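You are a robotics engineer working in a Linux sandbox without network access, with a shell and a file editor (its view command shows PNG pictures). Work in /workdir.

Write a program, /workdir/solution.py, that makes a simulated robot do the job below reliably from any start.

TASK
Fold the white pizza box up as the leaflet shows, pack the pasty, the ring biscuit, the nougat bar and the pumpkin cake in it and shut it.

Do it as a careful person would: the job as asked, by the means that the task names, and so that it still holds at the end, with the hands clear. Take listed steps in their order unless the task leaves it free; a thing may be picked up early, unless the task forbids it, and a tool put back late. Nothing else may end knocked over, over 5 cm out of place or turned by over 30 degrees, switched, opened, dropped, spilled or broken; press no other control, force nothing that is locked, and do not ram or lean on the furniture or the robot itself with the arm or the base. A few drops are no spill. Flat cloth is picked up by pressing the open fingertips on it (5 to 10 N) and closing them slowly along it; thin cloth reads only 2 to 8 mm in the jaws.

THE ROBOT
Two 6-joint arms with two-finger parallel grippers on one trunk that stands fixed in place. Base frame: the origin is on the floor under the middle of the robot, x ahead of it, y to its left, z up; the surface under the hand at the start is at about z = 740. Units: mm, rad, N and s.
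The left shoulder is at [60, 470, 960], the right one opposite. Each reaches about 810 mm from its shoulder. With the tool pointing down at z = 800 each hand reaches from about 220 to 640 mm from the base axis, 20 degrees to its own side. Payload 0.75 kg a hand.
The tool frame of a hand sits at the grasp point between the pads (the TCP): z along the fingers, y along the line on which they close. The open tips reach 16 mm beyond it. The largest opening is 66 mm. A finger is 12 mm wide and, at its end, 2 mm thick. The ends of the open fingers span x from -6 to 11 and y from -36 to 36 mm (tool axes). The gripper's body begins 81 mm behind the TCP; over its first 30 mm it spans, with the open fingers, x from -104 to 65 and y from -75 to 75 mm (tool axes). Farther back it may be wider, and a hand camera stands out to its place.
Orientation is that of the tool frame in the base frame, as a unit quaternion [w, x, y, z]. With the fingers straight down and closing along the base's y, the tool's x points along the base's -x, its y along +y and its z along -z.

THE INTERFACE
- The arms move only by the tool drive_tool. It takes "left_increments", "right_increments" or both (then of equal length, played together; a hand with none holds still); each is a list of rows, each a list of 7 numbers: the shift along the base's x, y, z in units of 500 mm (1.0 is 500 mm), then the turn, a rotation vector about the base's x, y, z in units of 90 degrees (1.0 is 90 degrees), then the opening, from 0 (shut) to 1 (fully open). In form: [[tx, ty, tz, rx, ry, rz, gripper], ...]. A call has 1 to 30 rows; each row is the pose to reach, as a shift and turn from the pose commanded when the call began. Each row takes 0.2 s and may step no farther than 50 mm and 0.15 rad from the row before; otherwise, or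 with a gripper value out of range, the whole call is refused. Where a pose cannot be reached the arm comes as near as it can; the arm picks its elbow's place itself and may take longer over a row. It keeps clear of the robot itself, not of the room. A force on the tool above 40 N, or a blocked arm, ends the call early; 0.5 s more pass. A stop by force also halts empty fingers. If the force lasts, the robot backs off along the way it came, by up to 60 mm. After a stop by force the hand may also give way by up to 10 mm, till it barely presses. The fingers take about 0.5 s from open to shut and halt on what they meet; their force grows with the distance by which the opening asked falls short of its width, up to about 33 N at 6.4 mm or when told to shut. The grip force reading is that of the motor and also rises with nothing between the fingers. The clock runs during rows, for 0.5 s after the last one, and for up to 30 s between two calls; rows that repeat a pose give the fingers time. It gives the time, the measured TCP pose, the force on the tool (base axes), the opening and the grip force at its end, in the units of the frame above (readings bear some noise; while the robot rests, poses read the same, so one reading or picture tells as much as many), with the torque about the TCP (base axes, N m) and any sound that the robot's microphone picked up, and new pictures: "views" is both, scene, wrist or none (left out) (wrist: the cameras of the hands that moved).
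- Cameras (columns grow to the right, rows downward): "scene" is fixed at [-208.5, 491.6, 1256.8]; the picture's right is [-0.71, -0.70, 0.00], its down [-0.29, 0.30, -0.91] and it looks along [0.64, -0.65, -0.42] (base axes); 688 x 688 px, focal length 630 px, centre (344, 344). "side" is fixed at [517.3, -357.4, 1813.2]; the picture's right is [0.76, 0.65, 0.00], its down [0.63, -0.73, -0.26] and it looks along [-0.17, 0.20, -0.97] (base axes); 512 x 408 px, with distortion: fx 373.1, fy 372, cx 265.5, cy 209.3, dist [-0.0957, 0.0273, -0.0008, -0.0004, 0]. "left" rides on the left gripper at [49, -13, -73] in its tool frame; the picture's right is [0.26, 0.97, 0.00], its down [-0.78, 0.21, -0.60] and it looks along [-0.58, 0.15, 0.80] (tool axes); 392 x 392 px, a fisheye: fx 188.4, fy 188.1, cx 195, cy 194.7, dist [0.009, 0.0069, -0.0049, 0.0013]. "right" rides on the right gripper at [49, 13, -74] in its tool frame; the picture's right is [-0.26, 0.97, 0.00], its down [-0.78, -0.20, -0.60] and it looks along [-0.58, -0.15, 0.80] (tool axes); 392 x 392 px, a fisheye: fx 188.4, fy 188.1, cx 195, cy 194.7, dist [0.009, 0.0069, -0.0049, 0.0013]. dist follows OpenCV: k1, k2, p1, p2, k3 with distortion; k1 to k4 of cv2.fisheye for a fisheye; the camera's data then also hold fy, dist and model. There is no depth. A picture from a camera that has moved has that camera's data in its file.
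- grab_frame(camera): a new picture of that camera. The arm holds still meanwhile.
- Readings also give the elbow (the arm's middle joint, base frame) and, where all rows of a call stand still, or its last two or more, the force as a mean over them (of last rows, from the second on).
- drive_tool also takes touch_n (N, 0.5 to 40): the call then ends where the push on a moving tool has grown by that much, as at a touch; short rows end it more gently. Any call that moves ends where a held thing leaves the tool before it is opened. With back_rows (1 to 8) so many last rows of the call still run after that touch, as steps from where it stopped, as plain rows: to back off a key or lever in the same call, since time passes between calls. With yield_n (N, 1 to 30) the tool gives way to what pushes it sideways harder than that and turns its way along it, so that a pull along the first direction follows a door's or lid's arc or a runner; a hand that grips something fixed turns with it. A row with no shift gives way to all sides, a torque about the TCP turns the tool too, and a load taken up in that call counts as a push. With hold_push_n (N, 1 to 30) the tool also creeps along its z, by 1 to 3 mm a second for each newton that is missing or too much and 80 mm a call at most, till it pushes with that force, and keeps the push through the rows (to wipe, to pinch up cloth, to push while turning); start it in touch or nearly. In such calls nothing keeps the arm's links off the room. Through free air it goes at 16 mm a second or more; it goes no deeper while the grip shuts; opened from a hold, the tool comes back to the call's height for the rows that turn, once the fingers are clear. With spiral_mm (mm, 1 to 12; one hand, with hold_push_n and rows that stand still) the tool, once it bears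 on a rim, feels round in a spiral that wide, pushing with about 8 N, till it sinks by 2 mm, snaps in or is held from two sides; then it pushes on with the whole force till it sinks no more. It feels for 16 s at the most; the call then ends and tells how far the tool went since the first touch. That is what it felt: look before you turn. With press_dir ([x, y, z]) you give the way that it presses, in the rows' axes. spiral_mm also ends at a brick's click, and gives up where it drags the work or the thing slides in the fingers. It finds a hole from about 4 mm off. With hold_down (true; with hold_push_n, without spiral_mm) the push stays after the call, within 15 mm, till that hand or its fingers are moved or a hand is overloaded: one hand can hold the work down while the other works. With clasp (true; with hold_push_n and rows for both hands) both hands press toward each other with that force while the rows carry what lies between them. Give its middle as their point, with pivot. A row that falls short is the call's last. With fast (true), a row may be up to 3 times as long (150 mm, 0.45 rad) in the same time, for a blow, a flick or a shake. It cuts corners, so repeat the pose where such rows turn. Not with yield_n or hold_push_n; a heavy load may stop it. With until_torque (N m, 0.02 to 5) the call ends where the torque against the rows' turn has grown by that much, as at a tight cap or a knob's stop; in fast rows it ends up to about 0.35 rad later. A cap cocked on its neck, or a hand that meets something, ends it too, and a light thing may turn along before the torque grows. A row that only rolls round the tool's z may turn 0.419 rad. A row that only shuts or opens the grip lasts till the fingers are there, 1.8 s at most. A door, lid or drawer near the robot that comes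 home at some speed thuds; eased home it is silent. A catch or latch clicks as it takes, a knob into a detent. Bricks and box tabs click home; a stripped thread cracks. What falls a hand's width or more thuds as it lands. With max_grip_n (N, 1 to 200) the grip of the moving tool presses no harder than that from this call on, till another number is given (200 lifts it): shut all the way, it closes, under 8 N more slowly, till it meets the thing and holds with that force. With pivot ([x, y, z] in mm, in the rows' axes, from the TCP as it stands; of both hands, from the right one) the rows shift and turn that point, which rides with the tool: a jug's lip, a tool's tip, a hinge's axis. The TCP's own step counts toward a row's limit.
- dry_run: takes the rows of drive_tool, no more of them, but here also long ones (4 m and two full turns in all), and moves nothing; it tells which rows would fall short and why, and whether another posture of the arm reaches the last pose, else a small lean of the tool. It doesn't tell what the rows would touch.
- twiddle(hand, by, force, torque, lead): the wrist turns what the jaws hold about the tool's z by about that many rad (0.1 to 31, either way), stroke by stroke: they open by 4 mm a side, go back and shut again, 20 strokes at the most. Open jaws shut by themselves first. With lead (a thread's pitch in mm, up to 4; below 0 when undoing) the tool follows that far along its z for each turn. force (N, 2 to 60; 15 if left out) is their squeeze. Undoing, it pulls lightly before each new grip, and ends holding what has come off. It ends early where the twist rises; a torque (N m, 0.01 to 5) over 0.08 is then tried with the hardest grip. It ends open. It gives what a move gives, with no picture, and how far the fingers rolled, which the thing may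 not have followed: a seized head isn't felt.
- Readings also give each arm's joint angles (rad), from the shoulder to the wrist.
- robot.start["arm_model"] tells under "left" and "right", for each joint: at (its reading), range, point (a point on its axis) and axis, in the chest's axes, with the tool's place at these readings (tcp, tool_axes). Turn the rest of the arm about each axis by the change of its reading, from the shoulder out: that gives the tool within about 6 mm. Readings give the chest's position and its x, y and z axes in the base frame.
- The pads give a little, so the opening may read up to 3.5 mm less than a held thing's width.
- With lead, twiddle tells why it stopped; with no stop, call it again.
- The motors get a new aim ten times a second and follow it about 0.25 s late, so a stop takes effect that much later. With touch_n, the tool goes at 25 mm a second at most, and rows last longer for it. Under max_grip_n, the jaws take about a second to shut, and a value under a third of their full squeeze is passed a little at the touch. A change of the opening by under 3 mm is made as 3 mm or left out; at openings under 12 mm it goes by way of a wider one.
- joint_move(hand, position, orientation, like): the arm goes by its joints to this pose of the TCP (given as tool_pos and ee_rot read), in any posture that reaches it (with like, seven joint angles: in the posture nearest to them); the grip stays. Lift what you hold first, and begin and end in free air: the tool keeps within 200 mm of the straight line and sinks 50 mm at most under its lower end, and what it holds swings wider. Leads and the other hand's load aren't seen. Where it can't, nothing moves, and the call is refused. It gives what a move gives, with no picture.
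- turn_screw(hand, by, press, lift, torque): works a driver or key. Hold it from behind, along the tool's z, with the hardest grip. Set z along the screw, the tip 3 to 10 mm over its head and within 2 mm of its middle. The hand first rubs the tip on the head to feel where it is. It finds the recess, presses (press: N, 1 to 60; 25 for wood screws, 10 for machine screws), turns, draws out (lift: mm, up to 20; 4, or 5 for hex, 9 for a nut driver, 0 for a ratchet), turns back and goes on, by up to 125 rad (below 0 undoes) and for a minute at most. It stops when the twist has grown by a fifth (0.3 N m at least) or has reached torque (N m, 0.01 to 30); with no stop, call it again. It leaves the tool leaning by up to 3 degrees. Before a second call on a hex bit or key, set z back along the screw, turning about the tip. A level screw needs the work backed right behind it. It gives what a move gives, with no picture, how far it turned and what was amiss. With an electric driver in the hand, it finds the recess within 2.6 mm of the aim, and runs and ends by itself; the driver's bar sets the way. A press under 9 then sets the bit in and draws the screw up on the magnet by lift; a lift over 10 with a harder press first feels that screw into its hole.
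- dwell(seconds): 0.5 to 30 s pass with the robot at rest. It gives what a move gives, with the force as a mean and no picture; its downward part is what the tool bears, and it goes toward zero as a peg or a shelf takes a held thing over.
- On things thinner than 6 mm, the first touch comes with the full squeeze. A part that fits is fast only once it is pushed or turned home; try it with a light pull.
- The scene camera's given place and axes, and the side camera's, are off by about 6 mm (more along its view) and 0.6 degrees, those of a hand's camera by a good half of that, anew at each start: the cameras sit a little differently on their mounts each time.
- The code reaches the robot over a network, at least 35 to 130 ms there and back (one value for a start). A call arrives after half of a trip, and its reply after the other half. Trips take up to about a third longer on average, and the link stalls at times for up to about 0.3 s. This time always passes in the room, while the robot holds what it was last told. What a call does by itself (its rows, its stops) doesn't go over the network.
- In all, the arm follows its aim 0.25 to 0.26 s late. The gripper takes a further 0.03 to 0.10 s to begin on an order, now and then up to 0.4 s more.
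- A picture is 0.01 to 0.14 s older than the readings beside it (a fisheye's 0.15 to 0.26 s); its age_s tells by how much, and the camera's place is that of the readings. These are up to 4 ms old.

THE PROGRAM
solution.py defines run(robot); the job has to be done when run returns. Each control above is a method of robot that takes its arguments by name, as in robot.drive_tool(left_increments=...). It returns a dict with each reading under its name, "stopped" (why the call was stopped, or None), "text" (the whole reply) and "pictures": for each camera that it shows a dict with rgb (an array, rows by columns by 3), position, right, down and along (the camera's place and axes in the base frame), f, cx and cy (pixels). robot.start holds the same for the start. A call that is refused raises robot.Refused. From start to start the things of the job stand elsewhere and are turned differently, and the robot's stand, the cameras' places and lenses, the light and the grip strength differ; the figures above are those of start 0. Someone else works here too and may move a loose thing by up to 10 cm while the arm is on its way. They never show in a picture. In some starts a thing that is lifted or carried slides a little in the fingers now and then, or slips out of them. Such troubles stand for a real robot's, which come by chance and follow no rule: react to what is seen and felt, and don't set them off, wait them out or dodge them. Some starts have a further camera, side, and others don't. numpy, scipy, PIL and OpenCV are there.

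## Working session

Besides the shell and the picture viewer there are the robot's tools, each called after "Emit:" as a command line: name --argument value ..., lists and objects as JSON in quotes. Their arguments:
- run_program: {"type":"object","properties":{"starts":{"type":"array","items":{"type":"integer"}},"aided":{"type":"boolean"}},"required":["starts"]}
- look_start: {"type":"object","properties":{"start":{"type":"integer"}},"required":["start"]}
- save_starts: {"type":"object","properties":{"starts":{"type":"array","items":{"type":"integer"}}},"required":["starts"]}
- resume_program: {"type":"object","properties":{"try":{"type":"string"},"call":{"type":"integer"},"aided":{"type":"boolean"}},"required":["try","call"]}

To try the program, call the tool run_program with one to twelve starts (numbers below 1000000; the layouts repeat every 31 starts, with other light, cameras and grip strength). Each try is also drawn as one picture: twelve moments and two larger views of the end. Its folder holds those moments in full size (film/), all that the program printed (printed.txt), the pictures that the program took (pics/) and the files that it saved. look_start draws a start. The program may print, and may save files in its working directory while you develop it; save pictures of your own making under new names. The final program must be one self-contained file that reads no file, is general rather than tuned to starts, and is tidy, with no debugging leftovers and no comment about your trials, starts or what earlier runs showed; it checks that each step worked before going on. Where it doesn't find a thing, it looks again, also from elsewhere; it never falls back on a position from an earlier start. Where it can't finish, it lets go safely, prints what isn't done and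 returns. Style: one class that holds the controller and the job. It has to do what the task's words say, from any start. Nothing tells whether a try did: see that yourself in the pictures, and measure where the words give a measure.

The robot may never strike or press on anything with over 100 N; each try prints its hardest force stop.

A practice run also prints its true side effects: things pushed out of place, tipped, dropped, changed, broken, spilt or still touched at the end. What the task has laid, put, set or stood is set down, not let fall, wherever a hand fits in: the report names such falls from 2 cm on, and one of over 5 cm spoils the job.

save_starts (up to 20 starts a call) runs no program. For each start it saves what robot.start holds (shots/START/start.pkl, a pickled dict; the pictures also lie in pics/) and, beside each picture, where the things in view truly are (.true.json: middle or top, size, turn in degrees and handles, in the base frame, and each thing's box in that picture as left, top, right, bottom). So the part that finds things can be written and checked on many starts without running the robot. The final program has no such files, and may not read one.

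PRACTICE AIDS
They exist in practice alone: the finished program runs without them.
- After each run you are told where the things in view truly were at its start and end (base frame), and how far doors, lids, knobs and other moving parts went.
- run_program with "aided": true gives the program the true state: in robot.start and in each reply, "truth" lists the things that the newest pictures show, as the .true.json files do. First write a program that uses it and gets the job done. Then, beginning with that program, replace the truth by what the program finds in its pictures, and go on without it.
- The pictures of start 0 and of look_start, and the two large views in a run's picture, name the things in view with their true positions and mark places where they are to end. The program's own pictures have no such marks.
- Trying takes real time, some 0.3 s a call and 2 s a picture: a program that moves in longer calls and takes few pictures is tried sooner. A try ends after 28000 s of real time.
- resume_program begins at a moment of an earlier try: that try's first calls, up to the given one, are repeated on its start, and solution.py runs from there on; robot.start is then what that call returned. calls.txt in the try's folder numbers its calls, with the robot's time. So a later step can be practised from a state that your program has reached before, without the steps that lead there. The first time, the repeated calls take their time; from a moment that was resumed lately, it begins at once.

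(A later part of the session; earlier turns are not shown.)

```bash
cd /workdir/dev; cat p_see.py
```

```text
    # ------------------------------------------------------------ calibrating

    def picture(self, name):
        """A new picture of a camera, and where that camera is."""
        return self.view(name, self.call('grab_frame', camera=name)['pictures'][name])

    def view(self, name, picture):
        """A picture, with a smoothed copy and the part of it that is worth looking at, and its camera's pose."""
        if name in SIGN:
            camera, clear = self.camera(name), clear_part(picture, inv(self.mount[name]), self.gap(name))
        else:
            camera, clear = camera_pose(picture), np.ones(picture['rgb'].shape[:2], np.uint8)
        picture = dict(picture, clear=clear, smooth=cv2.GaussianBlur(np.float32(picture['rgb']), (0, 0), 0.7))
        if self.leaflet is not None:
            blank_out(picture, inv(camera) @ self.leaflet, LEAFLET_FACE)
        return picture, camera

    def search_box(self, views):
        """Finds the box anywhere on the table, roughly. Returns whether it did."""
        best = (0, None)
        for picture, camera in views:
            for box in box_candidates(picture, camera, self.angles, 3):
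                T, _, hits, share = fit_freely(picture, inv(camera) @ box, self.angles)
                found = camera @ T
                if share > 0.45 and hits > best[0] and found[2, 2] > 0.98 and abs(found[2, 3] - TABLE) < 45:
                    best = (hits, planar(*found[:2, 3], heading(found), TABLE))
        if best[0] > 80:
            self.box = best[1]
        return best[0] > 80

    def adjust(self, sights):
        """Fits the arms' errors and the box's place to sights of the box. Returns each sight's misfit."""
        if not sights:
            return []
        hands = sorted({sight[0] for sight in sights})
        whiten = [np.linalg.inv(np.linalg.cholesky(covariance + np.diag([0.4] * 3 + [0.0015] * 3) ** 2))
                  for _, _, _, covariance in sights]

        def residuals(x):
            box = planar(*x[:3], TABLE)
            errors = dict(zip(hands, x[3:].reshape(-1, 18) * ARM_SPREAD))
            parts = []
            for (hand, q, T, _), W in zip(sights, whiten):
                parts.append(W @ untwist(T @ inv(box) @ hand_camera(hand, q, errors[hand], self.mount[hand])))
            return np.concatenate(parts + [x[3:]])

        x = np.concatenate([self.box[:2, 3], [heading(self.box)]] + [self.errors[hand] / ARM_SPREAD for hand in hands])
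        fit = least_squares(residuals, x, loss='soft_l1', f_scale=2.0, max_nfev=30)
        self.box = planar(*fit.x[:3], TABLE)
        self.errors.update(zip(hands, fit.x[3:].reshape(-1, 18) * ARM_SPREAD))
        return norm(fit.fun[:6 * len(sights)].reshape(-1, 6), axis=1)

    def viewpoints(self, hand):
        """Varied tool poses from which a hand's camera sees the blank."""
        if hand == 'right':
            anchor = self.box
            plan = [(0, -60, 210, 0, 0, 0), (0, 40, 150, -45, 0, 25), (-20, 60, 170, -90, -25, 0),
                    (0, -40, 130, -90, 28, 0), (0, -150, 150, -110, 0, -20), (-40, -260, 140, 20, 0, 0),
                    (0, -250, 150, 90, -15, -20), (-20, -120, 130, 90, 28, 0), (0, -30, 140, 100, -28, 0),
                    (0, 20, 140, 140, 0, -25), (-30, -80, 130, 170, 0, 0), (-60, -30, 130, 0, -10, -30)]
        else:
            front = apply(self.box, [0, 120, 0])
            anchor = planar(np.clip(front[0] - 40, 300, 420), max(front[1] + 40, 20), 0, TABLE)
            plan = [(0, 80, 230, -90, 0, 0), (-40, 0, 150, -60, 0, 10), (0, -60, 130, -20, -10, 25),
                    (40, -70, 150, -130, -25, 25), (0, -40, 130, -90, 10, 30), (100, 60, 190, -110, -20, 10),
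                    (-40, 120, 180, -75, 10, -10), (-20, -80, 140, -160, -10, 30)]
        for x, y, height, turn, lean_x, lean_y in plan:
            R = rexp(rad([-lean_y, lean_x, 0])) @ rz(rad(turn)) @ DOWN
            p = apply(anchor, [x, y, height])
            p[0] = max(p[0], 290 - min(lean_x, 0) * 1.5)
            for _ in range(8):
                if self.reach(hand, pose(R, p)) is not None:
                    yield pose(R, p)
                    break
                p[:2] += 15 * unit((SHOULDER[hand] - p)[:2])

    def sight(self, hand, picture, q):
        """A list of where a hand's picture has the blank in the camera's frame; empty if it doesn't show it well."""
        start = inv(self.camera(hand, q)) @ self.box
        seen, covariance, hits, share = max((fit_freely(picture, twist([0, 0, 0, *turn, 0]) @ start, self.angles)
                                             for turn in product((-0.14, -0.07, 0, 0.07, 0.14), repeat=2)),
                                            key=lambda fit: fit[2] * fit[3])
        return [(hand, q, seen, covariance)] if hits > 50 and share > 0.65 else []

    def calibrate(self):
        """Learns from pictures of the flat blank how the hands truly stand against their readings.

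        Returns those pictures, each with its camera's pose.
        """
        self.errors = {hand: np.zeros(18) for hand in SIGN}
        views = [self.view(name, picture) for name, picture in self.robot.start['pictures'].items()]
        for hand in SIGN:
            self.synchronise(hand)
        self.park('left')
        if self.box is not None or not self.search_box(views):
            self.find_box()
        shots, sights = [], []
        for hand in ('right', 'left'):
            for T in self.viewpoints(hand):
                self.travel(hand, T)
                shots.append((hand, self.picture(hand)[0], self.joints(hand)))
                sights += self.sight(*shots[-1])
                self.adjust(sights)
            self.park(hand)
        sights = [sight for shot in shots for sight in self.sight(*shot)]
        for limit in (12, 6):
            sights = [sight for sight, miss in zip(sights, self.adjust(sights)) if miss < limit]
        if any(sum(sight[0] == hand for sight in sights) < least for hand, least in (('right', 9), ('left', 5))):
            raise Trouble('the pictures of the blank do not agree')
        self.adjust(sights)
        return [(picture, self.camera(hand, q)) for hand, picture, q in shots]

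    def find_box(self):
        """Looks for the box all over the table, from several places."""
        for y in (-300, -120, -450):
            self.travel('right', pose(DOWN, [340, y, TABLE + 260]), over=160)
            if self.search_box([self.picture(name) for name in self.robot.start['pictures'] if name != 'left']):
                return
        raise Trouble('the box is not to be seen')

    def look_round(self, views):
        """Finds the table's edge, the leaflet and the tray."""
        self.edge, self.leaflet = survey(views, self.box)
        self.seek_tray(views)
        self.park('left')

    def seek_tray(self, views):
        """Looks for the tray all over the table. Returns the views."""
        for height in (220, 290):
            for x, y, turn in ((330, 140, 0), (470, 200, 0), (440, 120, -60)):
                self.travel('left', pose(rz(rad(turn)) @ DOWN, [x - height + 220, y, TABLE + height]), OPEN)
                views = views + [self.picture('left')]
            tray = find_tray(views)
            if tray is not None:
                self.tray = tray
                return views
        raise Trouble('the tray is not to be seen')

    # ------------------------------------------------------------ keeping track of things

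    def look_down(self, hand, spots, turns=(0, 90, 180, -90)):
        """Views from these frames above the table, or from as near as the hand gets, each with it turned another way."""
        views, used = [], []
        for spot in spots:
            choices = []
            for turn in turns:
                T = spot @ planar(0, 0, turn) @ pose(DOWN)
                T[0, 3] = max(T[0, 3], 260)
                for short in range(20):
                    if self.handy(hand, [T]):
                        roll = abs(self.reach(hand, T)[5] - self.joints(hand)[5])
                        choices.append((20 * used.count(turn) + roll + 0.3 * short, turn, T))
                        break
                    T[:2, 3] += 15 * unit((SHOULDER[hand] - T[:3, 3])[:2])
            if choices:
                _, turn, T = min(choices)
                used.append(turn)
                self.travel(hand, T, OPEN)
                views.append(self.picture(hand))
        return views

    def expect(self, name, angle, doubt):
        self.angles[name], self.doubt[name] = angle, doubt

    def distrust(self):
        """Puts every crease in doubt that was worked on and isn't settled for good."""
        self.doubt = {name: doubt if doubt < 1 else max(doubt, 20) for name, doubt in self.doubt.items()}

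    def height(self):
        """How high the box stands."""
        return rim_points(np.eye(4), self.angles, RIM_PANEL, lifted(RIM_POINT, 1))[:, 2].max()

    def locate(self, focus, beyond=None):
        """Takes the box's place and its doubtful angles from views above one or two points of it. Returns those."""
        self.park('left')
        over = 275 if self.angles.get('back wall', 0) > 10 else 175
        spots = [focus, focus if beyond is None else beyond]
        front = self.doubt.get('front wall', 0) > 3       # its angle shows well only from outside, against the lid's place
        views = self.look_down('right', [self.box @ planar(*spot, 0, over) for spot in [(0, -190)] * front + spots])
        views += self.look_down('right', [self.box @ planar(0, 175, -90, 160)] * front, (-25, 25))
        box, angles, share = track_box(views, [self.box], self.angles, self.doubt)
        if share < 0.62:
            self.say(f'poor {share:.2f}')
            views += self.look_down('right', [self.box @ planar(0, y, 0, 275) for y in (60, -60, -180)])
            self.distrust()
            starts = [self.box]
            if self.search_box(views):
                starts.append(self.box)
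            box, angles, share = track_box(views, starts, self.angles, self.doubt)
        if share < 0.45:
            self.find_box()
            raise Trouble('the box does not look as it should')
        self.located(box, angles, share, views)
        self.box = box
        self.angles.update({name: angle for name, angle in angles.items() if self.doubt[name] > 3})
        self.doubt = {name: min(doubt, 3) for name, doubt in self.doubt.items()}
        return views

    def check_box(self, hand):
        """Makes sure by a hand's camera that the box still stands where it was last seen."""
        picture, camera = self.picture(hand)
        _, _, px, normal = silhouette(picture, inv(camera) @ self.box, self.angles)
        self.checked(hand, len(px), len(px) and card_edges(picture, px, normal, 6)[1].mean())
        if self.wary < 8 and len(px) > 40 and card_edges(picture, px, normal, 6)[1].mean() < 0.4:
            raise Trouble('the box is not where it was')

    def look_at_tray(self):
        """Finds the tray anew. Returns views of it."""
        self.park('right')
        before = self.tray
        views = self.look_down('left', [before @ planar(x, 0, 0, 190) for x in (-70, 0, 70)])
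        tray = find_tray(masked(views, self.box, self.angles))
        if tray is None or apart(tray, before)[0] > 50:
            views = self.seek_tray(masked(views, self.box, self.angles))
        else:
            self.tray = tray
        if apart(self.tray, before)[1] > np.pi / 2:
            self.tray = self.tray @ planar(0, 0, 180)
        return views

    def spot(self, name, views, middle, reach):
        """Notes where a food lies outside the box, if the views show it within reach of a place; says whether they do."""
        others = {other: food for other, food in self.foods.items() if other != name}
        score, food = find_food(name, masked(views, self.box, self.angles), middle[:3, 3], reach, others)
        self.spotted(name, score, food, reach)
        if score > CLEARLY:
            self.foods[name] = raised(food, TRAY_FLOOR * (self.off_tray(food[None, :3, 3]) < 0))
        return score > CLEARLY

    def find_foods(self, names):
        """Looks for these foods on the tray, then all round it and the box. Returns those that it doesn't find."""
        views = self.look_at_tray()
        self.foods = {name: food for name, food in self.foods.items() if name not in names}
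        missing = [name for name in TINTS if name in names and not self.spot(name, views, self.tray, 150)]
        if missing:
            middle = planar(*(self.tray + self.box)[:2, 3] / 2, 0, TABLE)
            views += self.look_down('left', [middle @ planar(x, y, 0, 200) for x in (-90, 90) for y in (-60, 160)])
        return [name for name in missing if not self.spot(name, views, middle, 350)]

    def find_packed(self, name, views):
        """Where the views show a food in the box, or None."""
        others = {other: self.box @ T for other, T in self.packed.items()}
        score, food = find_food(name, masked(views, self.box, self.angles, True), self.box[:3, 3], 85, others, True)
        self.spotted(name, score, food, 0)
        return food if score > CLEARLY and np.abs(apply(inv(self.box), food[:3, 3])[:2]).max() < 76 else None
```

```bash
cd /workdir/dev; sed -n 1,420p p_geo.py
```

```text
"""Folds the pizza box, packs the four foods in it and shuts it.

Units are mm, N and s; angles of panels and of the hand's lean are in degrees. Poses are 4 x 4 matrices.
The box frame has its origin under the middle of the base, x toward the left side and y toward the front wall.
"""
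import re
from contextlib import suppress
from functools import partial
from itertools import product

import cv2
import numpy as np
from scipy.ndimage import map_coordinates
from scipy.optimize import least_squares
from scipy.spatial.transform import Rotation

rad, deg, norm = np.radians, np.degrees, np.linalg.norm
TABLE = 740.0
PLATFORM_FRONT, PLATFORM_TOP = 165.0, 833.0
DOWN = np.diag([-1.0, 1.0, -1.0])


# ---------------------------------------------------------------- geometry

def rx(a):
    return np.array([[1, 0, 0], [0, np.cos(a), -np.sin(a)], [0, np.sin(a), np.cos(a)]])


def ry(a):
    return np.array([[np.cos(a), 0, np.sin(a)], [0, 1, 0], [-np.sin(a), 0, np.cos(a)]])


def rz(a):
    return np.array([[np.cos(a), -np.sin(a), 0], [np.sin(a), np.cos(a), 0], [0, 0, 1]])


def rexp(vector):
    return cv2.Rodrigues(np.array(vector, float))[0]


def rlog(R):
    return Rotation.from_matrix(R).as_rotvec()


def pose(R=np.eye(3), p=(0, 0, 0)):
    T = np.eye(4)
    T[:3, :3], T[:3, 3] = R, p
    return T


def planar(x, y, angle, z=0.0):
    return pose(rz(rad(angle)), [x, y, z])


def raised(T, z):
    return planar(0, 0, 0, z) @ T


def heading(T):
    return deg(np.arctan2(T[1, 0], T[0, 0]))


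def twist(x):
    """The pose of a shift x[:3] and a turn x[3:6]."""
    return pose(rexp(x[3:6]), x[:3])


def untwist(T):
    return np.r_[T[:3, 3], rlog(T[:3, :3])]


def inv(T):
    return pose(T[:3, :3].T, -T[:3, :3].T @ T[:3, 3])


def apply(T, points):
    return np.asarray(points, float) @ T[:3, :3].T + T[:3, 3]


def apply_all(poses, points):
    """The points as each of several poses places them."""
    return points @ poses[:, :3, :3].transpose(0, 2, 1) + poses[:, None, :3, 3]


def unit(v):
    return np.asarray(v, float) / (norm(v, axis=-1, keepdims=True) + 1e-12)


def lifted(points, z):
    points = np.asarray(points, float)
    return np.concatenate([points, np.full(points.shape[:-1] + (1,), z)], -1)


def apart(A, B):
    """Distance and angle (rad) between two poses."""
    return norm(A[:3, 3] - B[:3, 3]), norm(rlog(B[:3, :3] @ A[:3, :3].T))


def blend(A, B, s):
    return pose(rexp(rlog(B[:3, :3] @ A[:3, :3].T) * s) @ A[:3, :3], A[:3, 3] + (B[:3, 3] - A[:3, 3]) * s)


def between(A, B, step, turn):
    """Poses from A (left out) to B in steps no longer than step and turn (rad)."""
    d, a = apart(A, B)
    n = int(max(d / step, a / turn)) + 1
    return [blend(A, B, i / n) for i in range(1, n + 1)]


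# ---------------------------------------------------------------- arms

SIGN = {'left': -1, 'right': 1}
OTHER = {'left': 'right', 'right': 'left'}
SHOULDER = {'left': np.array([60, 470, 960.0]), 'right': np.array([60, -470, 960.0])}
UPPER_ARM, FOREARM, HAND = np.array([59.55, 0, 300]), 300.0, 199.7
LIMITS = np.array([[-3.054, 3.054], [-1.815, 1.2217], [0.035, 3.106], [-3.054, 3.054], [-1.832, 2.199],
                   [-3.054, 3.054]])
BAND = np.array([3.5, 9.5, 9, 4, 5.5, 3]) * 1e-3      # rad by which friction makes each joint trail
SAG = np.array([0, 55, 23, 80, 85, 0]) * 1e-3         # rad of sag for each metre of the hand's lever
STIFFNESS = np.array([150, 210, 210, 100, 150, 100.0])  # N m / rad
# Spread of an arm's unknown errors: joint zeros, place of its base, place of its camera.
ARM_SPREAD = np.r_[[0.04] * 6, [3.0] * 3, [0.006] * 3, [3.5] * 3, [0.007] * 3]
TIP = np.array([2.5, 0, 16])                          # between the fingertips, in the tool frame
OPEN = 66.0
PRESS, EASY = 20.0, 12.0                              # N with which a fingertip holds the card down, or lightly
# Corners of a finger in the tool frame, y counted outward from its pad's end.
FINGER = np.array([[x, y, z] for xs, ys, z in (((-2, 7), (0, 2), 16), ((-27, 27), (5, 24), -41),
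                                               ((-27, 27), (5, 40), -70)) for x in xs for y in ys], float)
# Corners of the gripper's rail, its two camera brackets and the wrist.
BODY = np.array([[x, side * y, z] for side in (1, -1) for x, y, z in (
    (-30, 75, -70), (30, 75, -70), (65, 25, -75), (-100, 22, -102), (-104, 22, -128), (-45, 45, -200), (45, 45, -200))])


def hand_points(gap, count=6):
    """Points on the outside of the hand, in the tool frame."""
    fingers = np.vstack([FINGER * [1, side, 1] + [0, side * gap / 2, 0] for side in (1, -1)]).reshape(2, 3, 4, 3)
    return np.vstack([np.linspace(fingers[:, :2], fingers[:, 1:], count, endpoint=False).reshape(-1, 3), BODY])


def chain(hand, q):
    """Tool pose, and a point on and the direction of each joint's axis."""
    s = SIGN[hand]
    R1 = rz(s * q[0])
    R2 = R1 @ ry(q[1])
    R3 = R2 @ ry(q[2])
    R4 = R3 @ rz(s * q[3])
    R5 = R4 @ ry(q[4])
    elbow = SHOULDER[hand] + R2 @ UPPER_ARM
    wrist = elbow + R3[:, 2] * FOREARM
    points = np.array([SHOULDER[hand], SHOULDER[hand], elbow, wrist, wrist, wrist])
    axes = np.array([s * R1[:, 2], R1[:, 1], R1[:, 1], s * R3[:, 2], R4[:, 1], s * R5[:, 2]])
    return pose(R5 @ rz(s * q[5]), wrist + R5[:, 2] * HAND), points, axes


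def forward(hand, q):
    return chain(hand, q)[0]


def jacobian(hand, q):
    T, points, axes = chain(hand, q)
    return np.cross(axes, T[:3, 3] - points).T


def levers(hand, q):
    """The lever (m) of the hand's weight about each joint."""
    T, points, axes = chain(hand, q)
    return (np.cross((T[:3, 3] + points[3]) / 2 - points, [0, 0, -1]) * axes).sum(1) / 1000


def inverse(hand, T):
    """Joint angles with the elbow up, or None where the pose is too far."""
    s = SIGN[hand]
    w = T[:3, 3] - T[:3, 2] * HAND - SHOULDER[hand]
    d, upper, bend = norm(w), norm(UPPER_ARM), np.arctan2(UPPER_ARM[0], UPPER_ARM[2])
    if not 150 < d < upper + FOREARM:
        return None
    azimuth = np.arctan2(w[1], w[0])
    q1 = np.arctan2(np.hypot(w[0], w[1]), w[2]) - np.arccos((upper**2 + d**2 - FOREARM**2) / (2 * upper * d)) - bend
    q2 = np.pi - np.arccos((upper**2 + FOREARM**2 - d**2) / (2 * FOREARM * upper)) + bend
    M = (rz(azimuth) @ ry(q1 + q2)).T @ T[:3, :3]
    return np.array([s * azimuth, q1, q2, s * np.arctan2(M[1, 2], M[0, 2]), np.arccos(np.clip(M[2, 2], -1, 1)),
                     s * np.arctan2(M[2, 1], -M[2, 0])])


def wrist_bend(offsets, fingers):
    """The angle between forearm and fingers, for wrists at these offsets from the shoulder."""
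    d, level = norm(offsets, axis=-1), unit(offsets * [1, 1, 0])
    cosine = (FOREARM**2 + d**2 - UPPER_ARM @ UPPER_ARM) / (2 * FOREARM * d)
    pitch = np.arccos(offsets[..., 2] / d) + np.arccos(np.clip(cosine, -1, 1))
    return np.arccos(np.clip(np.sin(pitch) * (level * fingers).sum(-1) + np.cos(pitch) * fingers[..., 2], -1, 1))


def true_tool(hand, q, errors):
    return pose(rexp(errors[9:12]), errors[6:9]) @ forward(hand, q + errors[:6])


def hand_camera(hand, q, errors, mount):
    return true_tool(hand, q, errors) @ mount @ twist(errors[12:])


# ---------------------------------------------------------------- the blank

def mirrored(outline):
    return [(-u, v) for u, v in outline][::-1]


HALF_WIDTH, HALF_LENGTH, WALL, CARD = 91.3, 95.6, 50.8, 2.0
SIDE = [(HALF_WIDTH, -92.8), (142.1, -92.8), (142.1, 92.8), (HALF_WIDTH, 92.8)]
FRONT_EAR = [(94, 92.8), (140.6, 92.8), (140.6, 132.5), (129.5, 153.2), (94, 153.2)]
BACK_EAR = [(94, -92.8), (94, -149.2), (129.5, -149.2), (140.6, -128.5), (140.6, -92.8)]
TABBED_EDGE = [(85.8, 201.4), (69, 201.4), (67, 203.7), (34, 203.7), (32, 201.4)]
WING = [(87.1, -151), (87.1, -322.5), (131, -305), (131, -197.4), (124.5, -183.5), (115, -169.5), (103, -157.5)]
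# Each panel of the flat blank: parent, a point on its crease, the crease's direction, outline (anticlockwise).
PANELS = {
    'base': (None, (0, 0), (1, 0), [(-HALF_WIDTH, -HALF_LENGTH), (HALF_WIDTH, -HALF_LENGTH),
                                    (HALF_WIDTH, HALF_LENGTH), (-HALF_WIDTH, HALF_LENGTH)]),
    'left side': ('base', (HALF_WIDTH, 0), (0, -1), SIDE),
    'right side': ('base', (-HALF_WIDTH, 0), (0, 1), mirrored(SIDE)),
    'left front ear': ('left side', (117, 92.8), (1, 0), FRONT_EAR),
    'right front ear': ('right side', (-117, 92.8), (1, 0), mirrored(FRONT_EAR)),
    'left back ear': ('left side', (117, -92.8), (-1, 0), BACK_EAR),
    'right back ear': ('right side', (-117, -92.8), (-1, 0), mirrored(BACK_EAR)),
    'front wall': ('base', (0, HALF_LENGTH), (1, 0),
                   [(-92.3, HALF_LENGTH), (92.3, HALF_LENGTH), (92.3, 146.3), (-92.3, 146.3)]),
    'wall top': ('front wall', (0, 146.3), (1, 0), [(-89.4, 146.3), (89.4, 146.3), (89.4, 152), (-89.4, 152)]),
    'inner wall': ('wall top', (0, 152), (1, 0), [(-89.4, 152), (89.4, 152)] + TABBED_EDGE + mirrored(TABBED_EDGE)),
    'back wall': ('base', (0, -HALF_LENGTH), (-1, 0),
                  [(-92.3, -146.3), (92.3, -146.3), (92.3, -HALF_LENGTH), (-92.3, -HALF_LENGTH)]),
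    'lid': ('back wall', (0, -146.3), (-1, 0), [(-87.1, -329), (87.1, -329), (87.1, -146.3), (-87.1, -146.3)]),
    'left lid wing': ('lid', (87.1, -237), (0, -1), WING),
    'right lid wing': ('lid', (-87.1, -237), (0, 1), mirrored(WING)),
    'lid flap': ('lid', (0, -329), (-1, 0), [(-71.6, -371), (71.6, -371), (83, -329), (-83, -329)]),
}
TRAY, TRAY_FLOOR, LEAFLET = (290.0, 170.0), 4.0, 420.0
LEAFLET_FACE = [(-6, -215, 0), (-6, 215, 0), (130, 215, 270), (130, -215, 270)]
# Each food: length, width, height, and its place in the box.
FOODS = {'pasty': (76, 40, 20, (33, -40)), 'nougat bar': (80, 30, 18, (-36, -40)),
         'pumpkin cake': (60, 34, 20, (36, 37)), 'ring biscuit': (55, 55, 18, (-27, 36))}
# Weights of red, green and blue that set each food off from the tray; the most telling ones come first.
TINTS = {'pumpkin cake': (0.86, -1, 0.17), 'ring biscuit': (0.39, -1, 0.87), 'pasty': (0.81, -1, 0.25),
         'nougat bar': (0.59, -1, 0.62)}
SOFT_GRIP = 3.5
CLEARLY = 0.9                                         # how well a food has to stand out to count as seen
HOME = (400, -200, 3)                                 # where the box stands best for both arms


def panel_poses(angles):
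    """Where each panel goes from its place in the flat blank, for these angles of the creases."""
    poses = {'base': np.eye(4)}
    for name, (parent, point, axis, _) in PANELS.items():
        if parent:
            R, p = rexp(lifted(axis, 0) * rad(angles.get(name, 0.0))), lifted(point, CARD / 2)
            poses[name] = poses[parent] @ pose(R, p - R @ p)
    return poses


def crease(name):
    """The frame of a panel's crease in the flat blank: x runs out along the panel, z up."""
    _, point, axis, _ = PANELS[name]
    return planar(*point, deg(np.arctan2(axis[0], -axis[1])))


def springback(peak):
    """The angle at which a crease rests after it was bent so far."""
    return max(0.595 * (peak - 14.5), 0.0)


def pushing_gap(length, inside, angle, lean):
    """The opening at which the outer finger holds a panel at an angle, the inner one being so far inside its crease."""
    x, z = rz(-rad(lean))[:2, :2] @ [inside + length * np.cos(rad(angle)), length * np.sin(rad(angle))]
    return max(x - z * np.tan(rad(6)), (inside * np.sin(rad(angle)) + CARD / 2) / np.sin(rad(angle - lean)))


def along_outline(outline, step):
    """Points along a polygon, with its direction at each."""
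    corners = np.array(outline, float)
    points, directions = [], []
    for a, b in zip(corners, np.roll(corners, -1, 0)):
        n = max(int(norm(b - a) / step), 1)
        points += [a + (b - a) * (i + 0.5) / n for i in range(n)]
        directions += [unit(b - a)] * n
    return np.array(points), np.array(directions)


def dense(outline):
    corners = np.array(outline, float)
    return np.vstack([np.linspace(a, b, 8, endpoint=False) for a, b in zip(corners, np.roll(corners, -1, 0))])


RIMS = [along_outline(panel[3], 5.0) for panel in PANELS.values()]
RIM_PANEL = np.concatenate([[i] * len(points) for i, (points, _) in enumerate(RIMS)])
RIM_POINT, RIM_DIRECTION = (np.vstack(part) for part in zip(*RIMS))
FACES = {name: lifted(dense(panel[3]), CARD / 2) for name, panel in PANELS.items()}


# ---------------------------------------------------------------- hand poses at the box

# Swing and opening with which the hand folds an ear in, and with which it bends it on toward its side wall.
EAR_SWING = ((-5, 66), (-20, 48), (-12, 24), (30, 14), (70, 22), (74, 45), (72, 64))
EAR_PRESS = ((0, 30), (30, 22), (70, 24), (72, 45), (68, 62))


def astride(x, y, z, lean, opening, turn, tilt=0.0):
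    """Tool pose in a crease's frame with the inner fingertip at x, y, z and the other one outward of it.

    lean tips the hand inward, tilt along the crease; turn (1 or -1) picks the way round.
    """
    R = rx(-rad(tilt)) @ ry(-rad(lean)) @ rz(rad(90 * turn)) @ DOWN
    return pose(R, np.array([x, y, z]) - R @ (TIP + [0, turn * opening / 2, 0]))


def abreast(x, y, z, lean, turn=1):
    """Tool pose in a crease's frame with both fingertips along the crease, about x, y, z; lean tips it outward."""
    R = ry(rad(lean)) @ rz(rad(90 - 90 * turn)) @ DOWN
    return pose(R, np.array([x, y, z]) - R @ TIP)


def straddling(name, inside, turn, lean, opening, z=0, slant=0):
    """One fingertip on the card so far inside a crease, the other one outward of it."""
    return crease(name) @ astride(slant * max(z - 6, 0) - inside, 0, CARD + z, lean, opening, turn)


def folding(name, length):
    """For each way round, poses that the hand goes through in folding a panel up."""
    return {turn: [straddling(name, 62 - length, turn, lean, 58) for lean in (-2, 14, 22, 30, 38, 48)]
            + [straddling(name, min(length - 2, 45), turn, lean, 29) for lean in (20, 29, 38)] for turn in (1, -1)}


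def at_ear(name, turn, swing, opening, z=0, out=0):
    """One fingertip on the flat wall beside an ear, the other one swung round it toward the base."""
    right, back = 1 - 2 * ('right' in name), 1 - 2 * ('back' in name)
    frame = planar(right * (37.3 + out + 0.25 * max(z - 6, 0)), back * 132.8, 90 - right * (90 + back * swing))
    return frame @ astride(0, 0, CARD + z, 3.5, opening, turn)


def caging(inside, lean, opening, z=0):
    """The right hand astride the front wall, toward its far end."""
    return crease('front wall') @ astride(-inside, -45, CARD + z, lean, opening, -1)


def hooking(x, z, opening):
    """The left hand astride the front wall, toward its near end, leaning away from the right one."""
    return crease('front wall') @ astride(x, 50, z, -30, opening, 1, 15)


def steadying(inside, lean, opening, z=0):
    """The right hand astride the inner wall, between its tabs."""
    return crease('wall top') @ astride(-inside, -22, CARD + z, lean, opening, -1)


def scooping(x, z):
    """The left hand leaning outward beside the right one, its lower fingertip so far beyond the wall top's crease."""
    return crease('wall top') @ astride(x, 72, z, -38, -OPEN, -1, 18)


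def pinching(name, turn, z=0):
    """The fingers on both faces of a standing wall."""
    if name == 'front wall':
        return crease(name) @ astride(-3, 0, 26 + z, 0, 0, turn)
    return crease(name) @ astride(0.1 * (26 + z), 0, 26 + z, -6, 0, turn)


def holding_side(z=0):
    """The left hand on the near side wall, leaning toward the front."""
    return crease('front wall') @ abreast(-62 + 0.6 * z, HALF_WIDTH, 28 + z, 38)


def holding_wing(angle, z=0):
    """The right hand on the near wing, close to the lid's crease, with the back wall raised by an angle."""
    T = crease('back wall') @ abreast(0, 0, 0, -np.interp(angle, [0, 10, 20, 45, 85], [0, 3, 8, 25, 46]))
    T[:3, 3] = apply(panel_poses({'back wall': angle})['lid'], [-87.1, -192, 26]) - z * T[:3, 2]
    return T


def behind_lid(turn, x, z, lean=-45):
    """The right hand behind the box, its upper fingertip leading."""
    return crease('back wall') @ astride(x, 0, z, lean, OPEN, turn)


def before_wall(x, z, lean=45):
    """The left hand in front of the box, its fingertips side by side."""
    return crease('front wall') @ abreast(x, 0, z, lean)


def on_flap(gape, bend, off=3):
    """The left fingertips on the outside of the flap, with the lid still open by so many degrees."""
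    flap = panel_poses({'back wall': 90, 'lid': 90 - gape, 'lid flap': bend})['lid flap'] @ crease('lid flap')
    x, _, z = apply(inv(crease('front wall')) @ flap, [min(3.3 * gape - 5, 34), 0, -off])
    return before_wall(x, z)


def holding_food(lean):
    """Tool pose in a food's frame (x along it, the origin under its middle), the fingers on its long sides."""
    R = ry(rad(lean)) @ DOWN
    return pose(R, [0, 0, 10.5] - R @ (TIP - [0, 0, 7]))


def off_walls(T, opening):
    """Whether the hand, at a pose in the box's frame, keeps all inside or all outside the walls."""
    points = apply(T, hand_points(opening))
    out = np.abs(points[points[:, 2] < WALL + 3, :2]).max(1)
    return out.max() < 88 or out.min() > 101


def laying(name, lean, place, level=CARD):
    """The poses in which the hand, so leaning, can lay a food at a place in the box without touching the walls."""
    poses = [planar(*place, angle, level) @ holding_food(lean) for angle in (90, -90)]
    return [T for T in poses if off_walls(T, FOODS[name][1] + 4)]


def packing():
    """For each way of leaning, the poses in which the left hand lays all the foods."""
    return {sign: [T for name, (*_, place) in FOODS.items() for T in laying(name, sign * (30 if place[1] < 0 else 21), place)
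                   if T[1, 2] < 0] for sign in (1, -1)}


def free_places(name, packed):
    """Places in the box that leave room for a food and the fingers, beginning with those next to its own."""
    length, width, _, own = FOODS[name]
    places = np.array(own) + sorted(product(range(-96, 97, 6), repeat=2), key=norm)
```

```bash
cd /workdir/dev; sed -n 420,824p p_geo.py
```

```text
    places = np.array(own) + sorted(product(range(-96, 97, 6), repeat=2), key=norm)
    free = (np.abs(places) < [78 - width / 2, 84 - length / 2]).all(1)
    for other, T in packed.items():
        points = np.array(list(product(range(-40, 41, 4), repeat=2)))
        points = apply(T, lifted(points[food_shape(other, *points.T)], 0))[:, :2]
        free &= (np.abs(points - places[:, None]) > [width / 2 + 11, length / 2 + 3]).any(2).all(1)
    return places[free]


# ---------------------------------------------------------------- pictures

def camera_pose(picture):
    u, _, v = np.linalg.svd(np.array([picture['right'], picture['down'], picture['along']], float).T)
    return pose(u @ v, picture['position'])


def project(picture, X):
    """Pixels of points given in the camera's frame."""
    if picture.get('model') == 'fisheye':
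        k = picture['dist']
        r = np.hypot(X[..., 0], X[..., 1]) + 1e-9
        t = np.minimum(np.arctan2(r, X[..., 2]), 1.5)
        scale = t * np.polyval([k[3], k[2], k[1], k[0], 1], t * t) / r
        x, y = X[..., 0] * scale, X[..., 1] * scale
    else:
        z = np.maximum(X[..., 2], 1.0)
        x, y = X[..., 0] / z, X[..., 1] / z
        if picture.get('model'):
            k1, k2, p1, p2, k3 = picture['dist']
            r2 = np.minimum(x * x + y * y, 1.5)
            scale = np.polyval([k3, k2, k1, 1], r2)
            x, y = (x * scale + 2 * p1 * x * y + p2 * (r2 + 2 * x * x),
                    y * scale + p1 * (r2 + 2 * y * y) + 2 * p2 * x * y)
    return np.stack([picture['f'] * x + picture['cx'], picture.get('fy', picture['f']) * y + picture['cy']], -1)


def in_view(picture, px, margin=6):
    rows, columns = picture['rgb'].shape[:2]
    inside = (px > margin).all(-1) & (px[..., 0] < columns - 1 - margin) & (px[..., 1] < rows - 1 - margin)
    return inside & (map_coordinates(picture['clear'], [px[..., 1], px[..., 0]], order=0) > 0)


def clear_part(picture, tool, gap):
    """The part of a hand camera's picture that its own gripper doesn't hide; tool is in the camera's frame."""
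    clear = np.zeros(picture['rgb'].shape[:2], np.uint8)
    cv2.circle(clear, (int(picture['cx']), int(picture['cy'])), 203, 1, -1)
    for side in (1, -1):
        corners = FINGER * [1, side, 1] + [0, side * gap / 2, 0]
        edges = np.linspace(corners[:-4], corners[4:], 5).reshape(-1, 3)
        cv2.fillConvexPoly(clear, cv2.convexHull(np.int32(project(picture, apply(tool, edges)))), 0)
    rail = project(picture, apply(tool, [[0, y, -66] for y in np.linspace(-110, 110, 23)]))
    cv2.fillPoly(clear, [np.int32(np.vstack([rail, [[rail[-1, 0], 999], [rail[0, 0], 999]]]))], 0)
    return cv2.erode(clear, np.ones((7, 7), np.uint8))


def blank_out(picture, T, outline):
    """Takes a polygon, given in the frame T (as the camera sees it), out of a picture's clear part."""
    points = apply(T, dense(outline))
    px = project(picture, points[points[:, 2] > 0])
    if len(px) > 2:
        cv2.fillPoly(picture['clear'], [np.int32(px)], 0)


def sample(image, px):
    return map_coordinates(image, [px[..., 1], px[..., 0]], order=1, mode='nearest')


def top_view(picture, camera, frame, xs, ys):
    """The picture laid on the x-y plane of a frame (rows follow ys), and where it shows that plane."""
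    px = project(picture, apply(inv(camera) @ frame, lifted(np.dstack(np.meshgrid(xs, ys)), 0))).astype(np.float32)
    image = cv2.remap(picture['rgb'].astype(np.float32), px[..., 0], px[..., 1], cv2.INTER_LINEAR)
    return image, in_view(picture, px)


def box_mask(picture, T, angles, zoom=2):
    """The box's picture, T being its pose in the camera's frame: 2 where it is white, 1 where it is dull.

    Until the inner wall is rolled over, its outer face takes on the colour of the table.
    """
    mask, poses = np.zeros(np.array(picture['rgb'].shape[:2]) * zoom, np.uint8), panel_poses(angles)
    dull = [name for name in ('wall top', 'inner wall') if inv(T @ poses[name])[2, 3] < 1 and angles.get('inner wall', 0) < 80]
    for name in sorted(poses, key=lambda name: name in dull):
        px = (project(picture, apply(T @ poses[name], FACES[name])) + 0.5) * zoom - 0.5
        cv2.fillPoly(mask, [np.int32(np.clip(px, -9000, 9000) * 8)], 2 - (name in dull), shift=3)
    return mask


def masked(views, box, angles, inside=False):
    """The views with only that part left clear which lies outside the box's silhouette, or inside it."""
    def part(picture, camera):
        return cv2.erode(np.uint8((box_mask(picture, inv(camera) @ box, angles, 1) > 0) == inside), np.ones((7, 7)))

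    return [(dict(picture, clear=picture['clear'] & part(picture, camera)), camera) for picture, camera in views]


def rim_points(T, angles, panel, points):
    P = T @ np.array(list(panel_poses(angles).values()))
    return np.einsum('nij,nj->ni', P[panel, :3, :3], points) + P[panel, :3, 3]


def silhouette(picture, T, angles):
    """Points of the panels' rims that lie on the silhouette: panel, place in the blank, pixel, outward normal."""
    eyes = np.array([inv(T @ P)[2, 3] for P in panel_poses(angles).values()])
    points = np.c_[RIM_POINT, np.where(eyes[RIM_PANEL] > 1, CARD - 0.3, 0.3)]
    seen = rim_points(T, angles, RIM_PANEL, points)
    px = project(picture, seen)
    ahead = project(picture, rim_points(T, angles, RIM_PANEL, points + lifted(RIM_DIRECTION, 0))) - px
    normal = unit(np.c_[ahead[:, 1], -ahead[:, 0]])
    mask = box_mask(picture, T, angles).astype(np.float32)
    cover = sample(mask, (px[:, None] + normal[:, None] * np.array([-6, -4, -2, 2, 4, 6])[:, None] + 0.25) * 2)
    before, behind = cover[:, :3].mean(1), cover[:, 3:].mean(1)
    normal *= np.sign(before - behind)[:, None]
    spaced = np.diff(np.floor(np.cumsum(norm(ahead, axis=1)) * 2), prepend=-1) > 0
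    steep = unit(seen) @ T[:3, 2] < -0.36
    plain = np.ptp(cover.reshape(-1, 2, 3), axis=2).max(1) < 0.3
    ok = (np.abs(before - behind) > 0.8) & plain & in_view(picture, px) & spaced & steep
    return RIM_PANEL[ok], points[ok], px[ok], normal[ok]


def card_edges(picture, px, normal, reach):
    """Along each normal, the offset of the clearest step from card to table, and whether there is one.

    The card is whiter than the table, or it is darker where it lies in shade and the table in the sun.
    """
    s = np.arange(-reach - 4, reach + 4.01, 0.5)
    line = px[:, None] + normal[:, None] * s[None, :, None]
    r, g, b = (sample(picture['smooth'][..., i], line) for i in range(3))
    whiter = (b / (r + 8))[:, :-8] - (b / (r + 8))[:, 8:]
    fall, rise = b[:, 2:-6] - b[:, 6:-2], 0.7 * (g[:, 6:-2] - g[:, 2:-6])
    lit = fall * ((r[:, 8:] > 0.4 * r[:, :-8]) & (r[:, 8:] > 50) & (whiter > 0.06))
    shaded = rise * ((r[:, 8:] > 170) & (r[:, :-8] > 70) & (whiter > -0.12))
    score = np.maximum(lit, shaded) * (1 - 0.3 * np.abs(s[4:-4]) / reach)
    rows, best = np.arange(len(px))[:, None], 4 + np.argmax(score[:, 4:-4], 1)[:, None]
    near = np.arange(-3, 4)
    step = np.where(lit[rows, best] >= shaded[rows, best], fall[rows, best + near], rise[rows, best + near])
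    weight = np.maximum(step - 0.4 * step[:, 3:4], 0)
    offset = s[best[:, 0] + 4] + (weight * near * 0.5).sum(1) / (weight.sum(1) + 1e-6)
    return offset, score[rows, best][:, 0] > 14


def fit_outline(pictures, place, spread, reaches):
    """Fits the box's silhouette to pictures.

    place(x) gives the box's pose in each camera's frame, and its angles; x starts at zero, with this spread.
    Returns x, its covariance, the number of points that lie on an edge, and their share of all.
    """
    spread = np.r_[spread, 0.4]                       # the last one: pixels by which glare widens the card
    x, information, hits, share = np.zeros(len(spread)), np.eye(len(spread)), 0, 0.0
    for reach in reaches:
        poses, angles = place(x[:-1] * spread[:-1])
        edges, tried = [], 0
        for picture, T in zip(pictures, poses):
            panel, points, px, normal = silhouette(picture, T, angles)
            offset, found = card_edges(picture, px, normal, reach)
            target, tried = px + normal * offset[:, None], tried + len(px)
            found &= in_view(picture, target)
            edges.append((picture, panel[found], points[found], target[found], normal[found]))
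        if tried < 20:
            break

        def misses(y):
            poses, angles = place(y[:-1] * spread[:-1])
            return y[-1] * spread[-1] + np.concatenate([
                ((project(picture, rim_points(T, angles, panel, points)) - target) * normal).sum(1)
                for T, (picture, panel, points, target, normal) in zip(poses, edges)])

        miss = misses(x)
        J = np.array([misses(x + 0.02 * e) - miss for e in np.eye(len(x))]).T / 0.02
        step = np.zeros(len(x))
        for scale in np.maximum(reach * np.array([0.6, 0.4, 0.25, 0.17, 0.17, 0.17]), 0.5):
            weight = 1 / (1 + ((miss + J @ step) / scale) ** 2) / (0.6 + scale) ** 2
            information = J.T @ (J * weight[:, None])
            step = np.linalg.solve(information + np.eye(len(x)), -J.T @ (miss * weight) - x)
        x = x + step
        hits = int((np.abs(miss + J @ step) < 1).sum())
        share = hits / tried
    covariance = np.linalg.inv(information + np.diag([1e-6] * (len(x) - 1) + [1])) * np.outer(spread, spread)
    return x[:-1] * spread[:-1], covariance[:-1, :-1], hits, share


def fit_freely(picture, T, angles):
    """The box's pose in the camera's frame, from a rough guess T: pose, covariance, hits, share."""
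    x, _, _, _ = fit_outline([picture], lambda x: ([twist(x[:6]) @ T @ planar(*x[6:])], angles),
                             [8] * 3 + [0.04] * 3 + [20, 20, 4], (12, 8, 6))
    start = twist(x[:6]) @ T @ planar(*x[6:])
    x, covariance, hits, share = fit_outline([picture], lambda x: ([twist(x) @ start], angles),
                                             [10] * 3 + [0.04] * 3, (4, 3, 3))
    return twist(x) @ start, covariance, hits, share


def agreement(views, box, angles):
    """How well the box's silhouette lies on edges: points that do count for it, the others against it."""
    total = 0
    for picture, camera in views:
        _, _, px, normal = silhouette(picture, inv(camera) @ box, angles)
        offset, found = card_edges(picture, px, normal, 4)
        total += (found * np.maximum(1 - (offset / 3.5) ** 2, 0) - 0.5).sum()
    return total


def refit_box(views, box, angles, doubt, loose, reaches):
    """The box's place and angles as pictures show them, and the share of its silhouette that lies on edges."""
    def place(x):
        moved, slips = box @ planar(*x[:3]), x[3 + len(angles):].reshape(-1, 6)
        return ([twist(slip) @ inv(camera) @ moved for (_, camera), slip in zip(views, slips)],
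                {name: angle + change for (name, angle), change in zip(angles.items(), x[3:])})

    spread = [loose, loose, loose / 3] + [doubt[name] for name in angles] + ([0.5] * 3 + [0.002] * 3) * len(views)
    x, _, _, share = fit_outline([picture for picture, _ in views], place, spread, reaches)
    return box @ planar(*x[:3]), place(x)[1], share


def scan_creases(views, box, angles, doubt):
    """Like refit_box, but tries the whole range of each crease in much doubt; it may have fallen far short."""
    angles = dict(angles)
    for name in [name for name in angles if doubt[name] > 9]:
        tries = angles[name] + np.arange(-2 * doubt[name], 0.65 * doubt[name], 4)
        angles[name] = max(tries[(tries > -40 * ('ear' in name) - 4) & (tries < 105)], key=lambda angle: agreement(
            views, box, {**angles, name: angle}) - 3 * ((angle - angles[name]) / doubt[name]) ** 2)
    return refit_box(views, box, angles, {name: min(doubt[name], 6) for name in angles}, 3, (5, 4, 3))


def track_box(views, starts, angles, doubt):
    """The best fit of the box near any of these places."""
    starts = starts + [refit_box(views, box, angles, doubt, 10, (16, 10, 6, 4))[0] for box in starts]
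    return max((scan_creases(views, box, angles, doubt) for box in starts), key=lambda fit: agreement(views, *fit[:2]))


def grid(x_range, y_range, cell):
    return np.arange(*x_range, cell), np.arange(*y_range, cell)


def stacked_views(views, height, xs, ys):
    """Top views of a level plane from several pictures; not a number where a picture shows it badly."""
    images = []
    for picture, camera in views:
        image, seen = top_view(picture, camera, planar(0, 0, 0, height), xs, ys)
        seen &= np.hypot(*np.meshgrid(xs - camera[0, 3], ys - camera[1, 3])) < 1.7 * (camera[2, 3] - height)
        images.append(np.where(seen[..., None], image, np.nan))
    return np.array(images)


def quantile(stack, share):
    """A quantile along the first axis, leaving out what is not a number."""
    index = np.int32((np.isfinite(stack).sum(0) - 1).clip(0) * share + 0.5)
    return np.take_along_axis(np.sort(stack, 0), index[None], 0)[0]


def whiteness(image):
    return image[..., 2] / (image[..., 0] + 8)


def drawn(shapes, xs, ys):
    """A mask of polygons on a grid."""
    mask = np.zeros((len(ys), len(xs)), np.uint8)
    for shape in shapes:
        cv2.fillPoly(mask, [np.int32((shape[:, :2] - [xs[0], ys[0]]) / (xs[1] - xs[0]) * 8)], 1, shift=3)
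    return mask


def matches(image, xs, ys, shapes, band, angles):
    """For each angle, the place where an image is highest on the shapes and lowest round them; best first."""
    cell = xs[1] - xs[0]
    half = int((max(norm(shape[:, :2], axis=1).max() for shape in shapes) + band) / cell) + 1
    span, found = np.arange(-half, half + 1) * cell, []
    for angle in angles:
        inside = drawn([apply(planar(0, 0, angle), shape) for shape in shapes], span, span)
        around = cv2.dilate(inside, cv2.getStructuringElement(cv2.MORPH_ELLIPSE, (2 * int(band / cell) + 1,) * 2)) - inside
        score = cv2.filter2D(np.float32(np.nan_to_num(image)), -1, np.float32(inside / inside.sum() - around / around.sum()),
                             borderType=cv2.BORDER_CONSTANT)
        row, column = np.unravel_index(np.argmax(score), score.shape)
        found.append((score[row, column], planar(xs[column], ys[row], angle, TABLE)))
    return sorted(found, key=lambda item: -item[0])


def rectangle(length, width):
    return np.array([[1, 1, 0], [-1, 1, 0], [-1, -1, 0], [1, -1, 0]]) * [length / 2, width / 2, 0]


def box_shapes(angles):
    return [apply(P, FACES[name]) for name, P in panel_poses(angles).items()]


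def box_candidates(picture, camera, angles, count):
    """Places on the table where the picture looks most like the box, best first."""
    xs, ys = grid((-150, 1150), (-1000, 600), 8.0)
    image, seen = top_view(picture, camera, planar(0, 0, 0, TABLE), xs, ys)
    seen &= image[..., 0] > 70
    if seen.sum() < 500:
        return []
    low, high = np.percentile(whiteness(image)[seen], [25, 95])
    card = np.clip(3 * (2 * whiteness(image) - low - high) / (high - low + 0.05), -1, 1) * seen
    best = []
    for _, B in matches(card, xs, ys, box_shapes(angles), 36, range(-60, 61, 4)):
        if all(apart(B, other)[0] > 40 or apart(B, other)[1] > 0.12 for other in best):
            best.append(B)
    return best[:count]


def edge_field(stack, faint):
    """Where top views agree on an edge: its direction of rise as a complex number, at most 1 in size."""
    down, across = np.gradient(stack, axis=(1, 2))
    rise = np.nan_to_num(across + 1j * down)
    return (rise / (np.abs(rise) + faint)).sum(0) / (np.isfinite(across + down).sum(0) + 0.5)


def match_outline(field, xs, ys, points, directions, angles, order=1):
    """Score and place where an outline lies best on an edge field that rises inward; its worse half counts.

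    With order 2 the field holds doubled directions, which are the same for a rise and a fall.
    """
    cell = xs[1] - xs[0]
    half, best = int(norm(points, axis=1).max() / cell) + 2, (-1, None)
    images = [cv2.GaussianBlur(np.float32(image), (0, 0), 0.7) for image in (field.real, field.imag)]
    for angle in angles:
        turn, score = np.exp(1j * rad(angle)), np.inf
        for part in np.array_split(np.arange(len(points)), 2):
            at, kernel = points[part] @ [1, 1j] * turn / cell, np.zeros((2 * half + 1,) * 2, complex)
            np.add.at(kernel, (np.int32(at.imag + half + 0.5), np.int32(at.real + half + 0.5)),
                      (directions[part] @ [1j, -1] * turn) ** order / len(part))
            score = np.minimum(score, sum(cv2.filter2D(image, -1, np.float32(weights), borderType=cv2.BORDER_CONSTANT)
                                          for image, weights in zip(images, (kernel.real, kernel.imag))))
        row, column = np.unravel_index(np.argmax(score), score.shape)
        if score[row, column] > best[0]:
            best = (score[row, column], planar(xs[column], ys[row], angle, TABLE))
    return best


def find_tray(views):
    """The middle of the dark tray, x along it, or None."""
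    xs, ys = grid((100, 950), (-250, 500), 4.0)
    field = edge_field(-np.log(stacked_views(views, TABLE + 7, xs, ys)[..., 0] + 10), 0.1)
    score, tray = match_outline(field, xs, ys, *along_outline(rectangle(*TRAY)[:, :2], 4), range(0, 180, 2))
    return tray if score > 0.12 else None


def survey(views, box):
    """The x of the table's near edge, and the middle of the leaflet's foot (x pointing behind it), if it is near."""
    xs, ys = grid((60, 1000), (-750, 350), 4.0)
    stack = stacked_views(views, TABLE, xs, ys)
    rise = edge_field(np.log(stack[..., 0] + 10), 0.1).real[(ys > -450) & (ys < 200)].mean(0)
    edge = xs[np.argmax(np.convolve(rise, np.ones(3), 'same') * (xs < box[0, 3] - 90))]
    blank = cv2.dilate(drawn([apply(box, shape) for shape in box_shapes({})], xs, ys), np.ones((3, 3), np.uint8))
    field = edge_field(whiteness(stack), 0.04) * (blank == 0) * (xs > box[0, 3])
    points, directions = along_outline(rectangle(LEAFLET, LEAFLET)[:, :2] + [LEAFLET / 2, 0], 4)
    low = points[:, 0] < 40
    score, leaflet = match_outline(field, xs, ys, points[low], directions[low], range(-45, 46))
    return edge, leaflet if score > 0.2 else planar(xs[-1], 0, 0, TABLE)


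def food_shape(name, x, y):
    """Whether points of a food's frame lie on it."""
    length, width = FOODS[name][:2]
    if name == 'ring biscuit':
        return np.abs(np.hypot(x, y) - length / 3) < length / 6
    if name == 'pasty':
        return (y > -width / 2) & (np.hypot(2 * x / length, y / width + 0.5) < 1)
    return (np.abs(x) < length / 2) & (np.abs(y) < width / 2)


def clear_of(foods, points, margin):
    """Which points keep a margin from all of these foods, given by name and pose."""
    return np.all([(np.abs(apply(inv(food), points)[..., :2]) > np.divide(FOODS[name][:2], 2) + margin).any(-1)
                   for name, food in foods.items()], 0)


def food_masks(name, angle, cell, boxed):
    """A food's shape on a small grid, then the parts of its surroundings from which it has to stand out."""
    span = np.arange(-int(54 / cell), int(54 / cell) + 1) * cell
    at = (span + 1j * span[:, None]) * np.exp(-1j * rad(angle))
    inside = np.uint8(food_shape(name, at.real, at.imag))
    around = cv2.dilate(inside, cv2.getStructuringElement(cv2.MORPH_ELLIPSE, (2 * int(8 / cell) + 1,) * 2)) - inside
    if name == 'ring biscuit':
        return [inside, np.abs(at) < 8] + [around * (np.abs(at) > 20)] * (not boxed)
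    return [inside, around * (at.imag + at.real / 3 > 0), around * (at.imag + at.real / 3 < 0)]


def standing_out(image, masks):
    """At each place, how far an image is higher under the first mask than under all others, against its grain."""
    seen, value, parts = np.float32(np.isfinite(image)), np.float32(np.nan_to_num(image)), []
    for mask in masks:
        share, total, squares = (cv2.filter2D(layer, -1, np.float32(mask / mask.sum()), borderType=cv2.BORDER_CONSTANT)
                                 for layer in (seen, value, value**2))
        mean = total / (share + 1e-3)
        parts.append((share, mean, np.abs(squares / (share + 1e-3) - mean**2)))
    share, mean, variance = np.moveaxis(parts, 1, 0)
    contrast = mean[0] - (mean[1:].max(0) + mean[1:].mean(0)) / 2
    return contrast / np.sqrt(variance[0] + variance[1:].mean(0) + 100) * np.clip(share.min(0) / 0.5, 0, 1)


def find_food(name, views, middle, reach, taken, boxed=False):
    """How clearly a food shows within reach of a place and away from the taken ones, and where it lies."""
    length, width, height, _ = FOODS[name]
    turns = np.arange(0, {'ring biscuit': 1, 'pasty': 360}.get(name, 180), 10)
    weights = TINTS[name] if not boxed else (0.4, 0, -0.4) if length > width else (0.1, 0.1, 0.1)
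    for cell in (3.0, 1.0):
        xs, ys = grid(*(middle[:2, None] + np.array([-1, 1]) * (reach + 56)), cell)
        tint = quantile(stacked_views(views, TABLE + TRAY_FLOOR + height / 2, xs, ys) @ weights, 0.5)
        points = np.dstack(np.meshgrid(xs, ys))
        allowed = (norm(points - middle[:2], axis=2) <= reach) & clear_of(taken, lifted(points, 0), 10)
        scores = np.array([standing_out(tint, food_masks(name, turn, cell, boxed)) * allowed for turn in turns])
        best = np.unravel_index(np.argmax(scores), scores.shape)
        middle, reach, turn = points[best[1:]], 5, turns[best[0]]
        turns = turn + np.arange(-8, 9, 2) * (length > width)
    return scores[best], planar(*middle, turn, TABLE)
```

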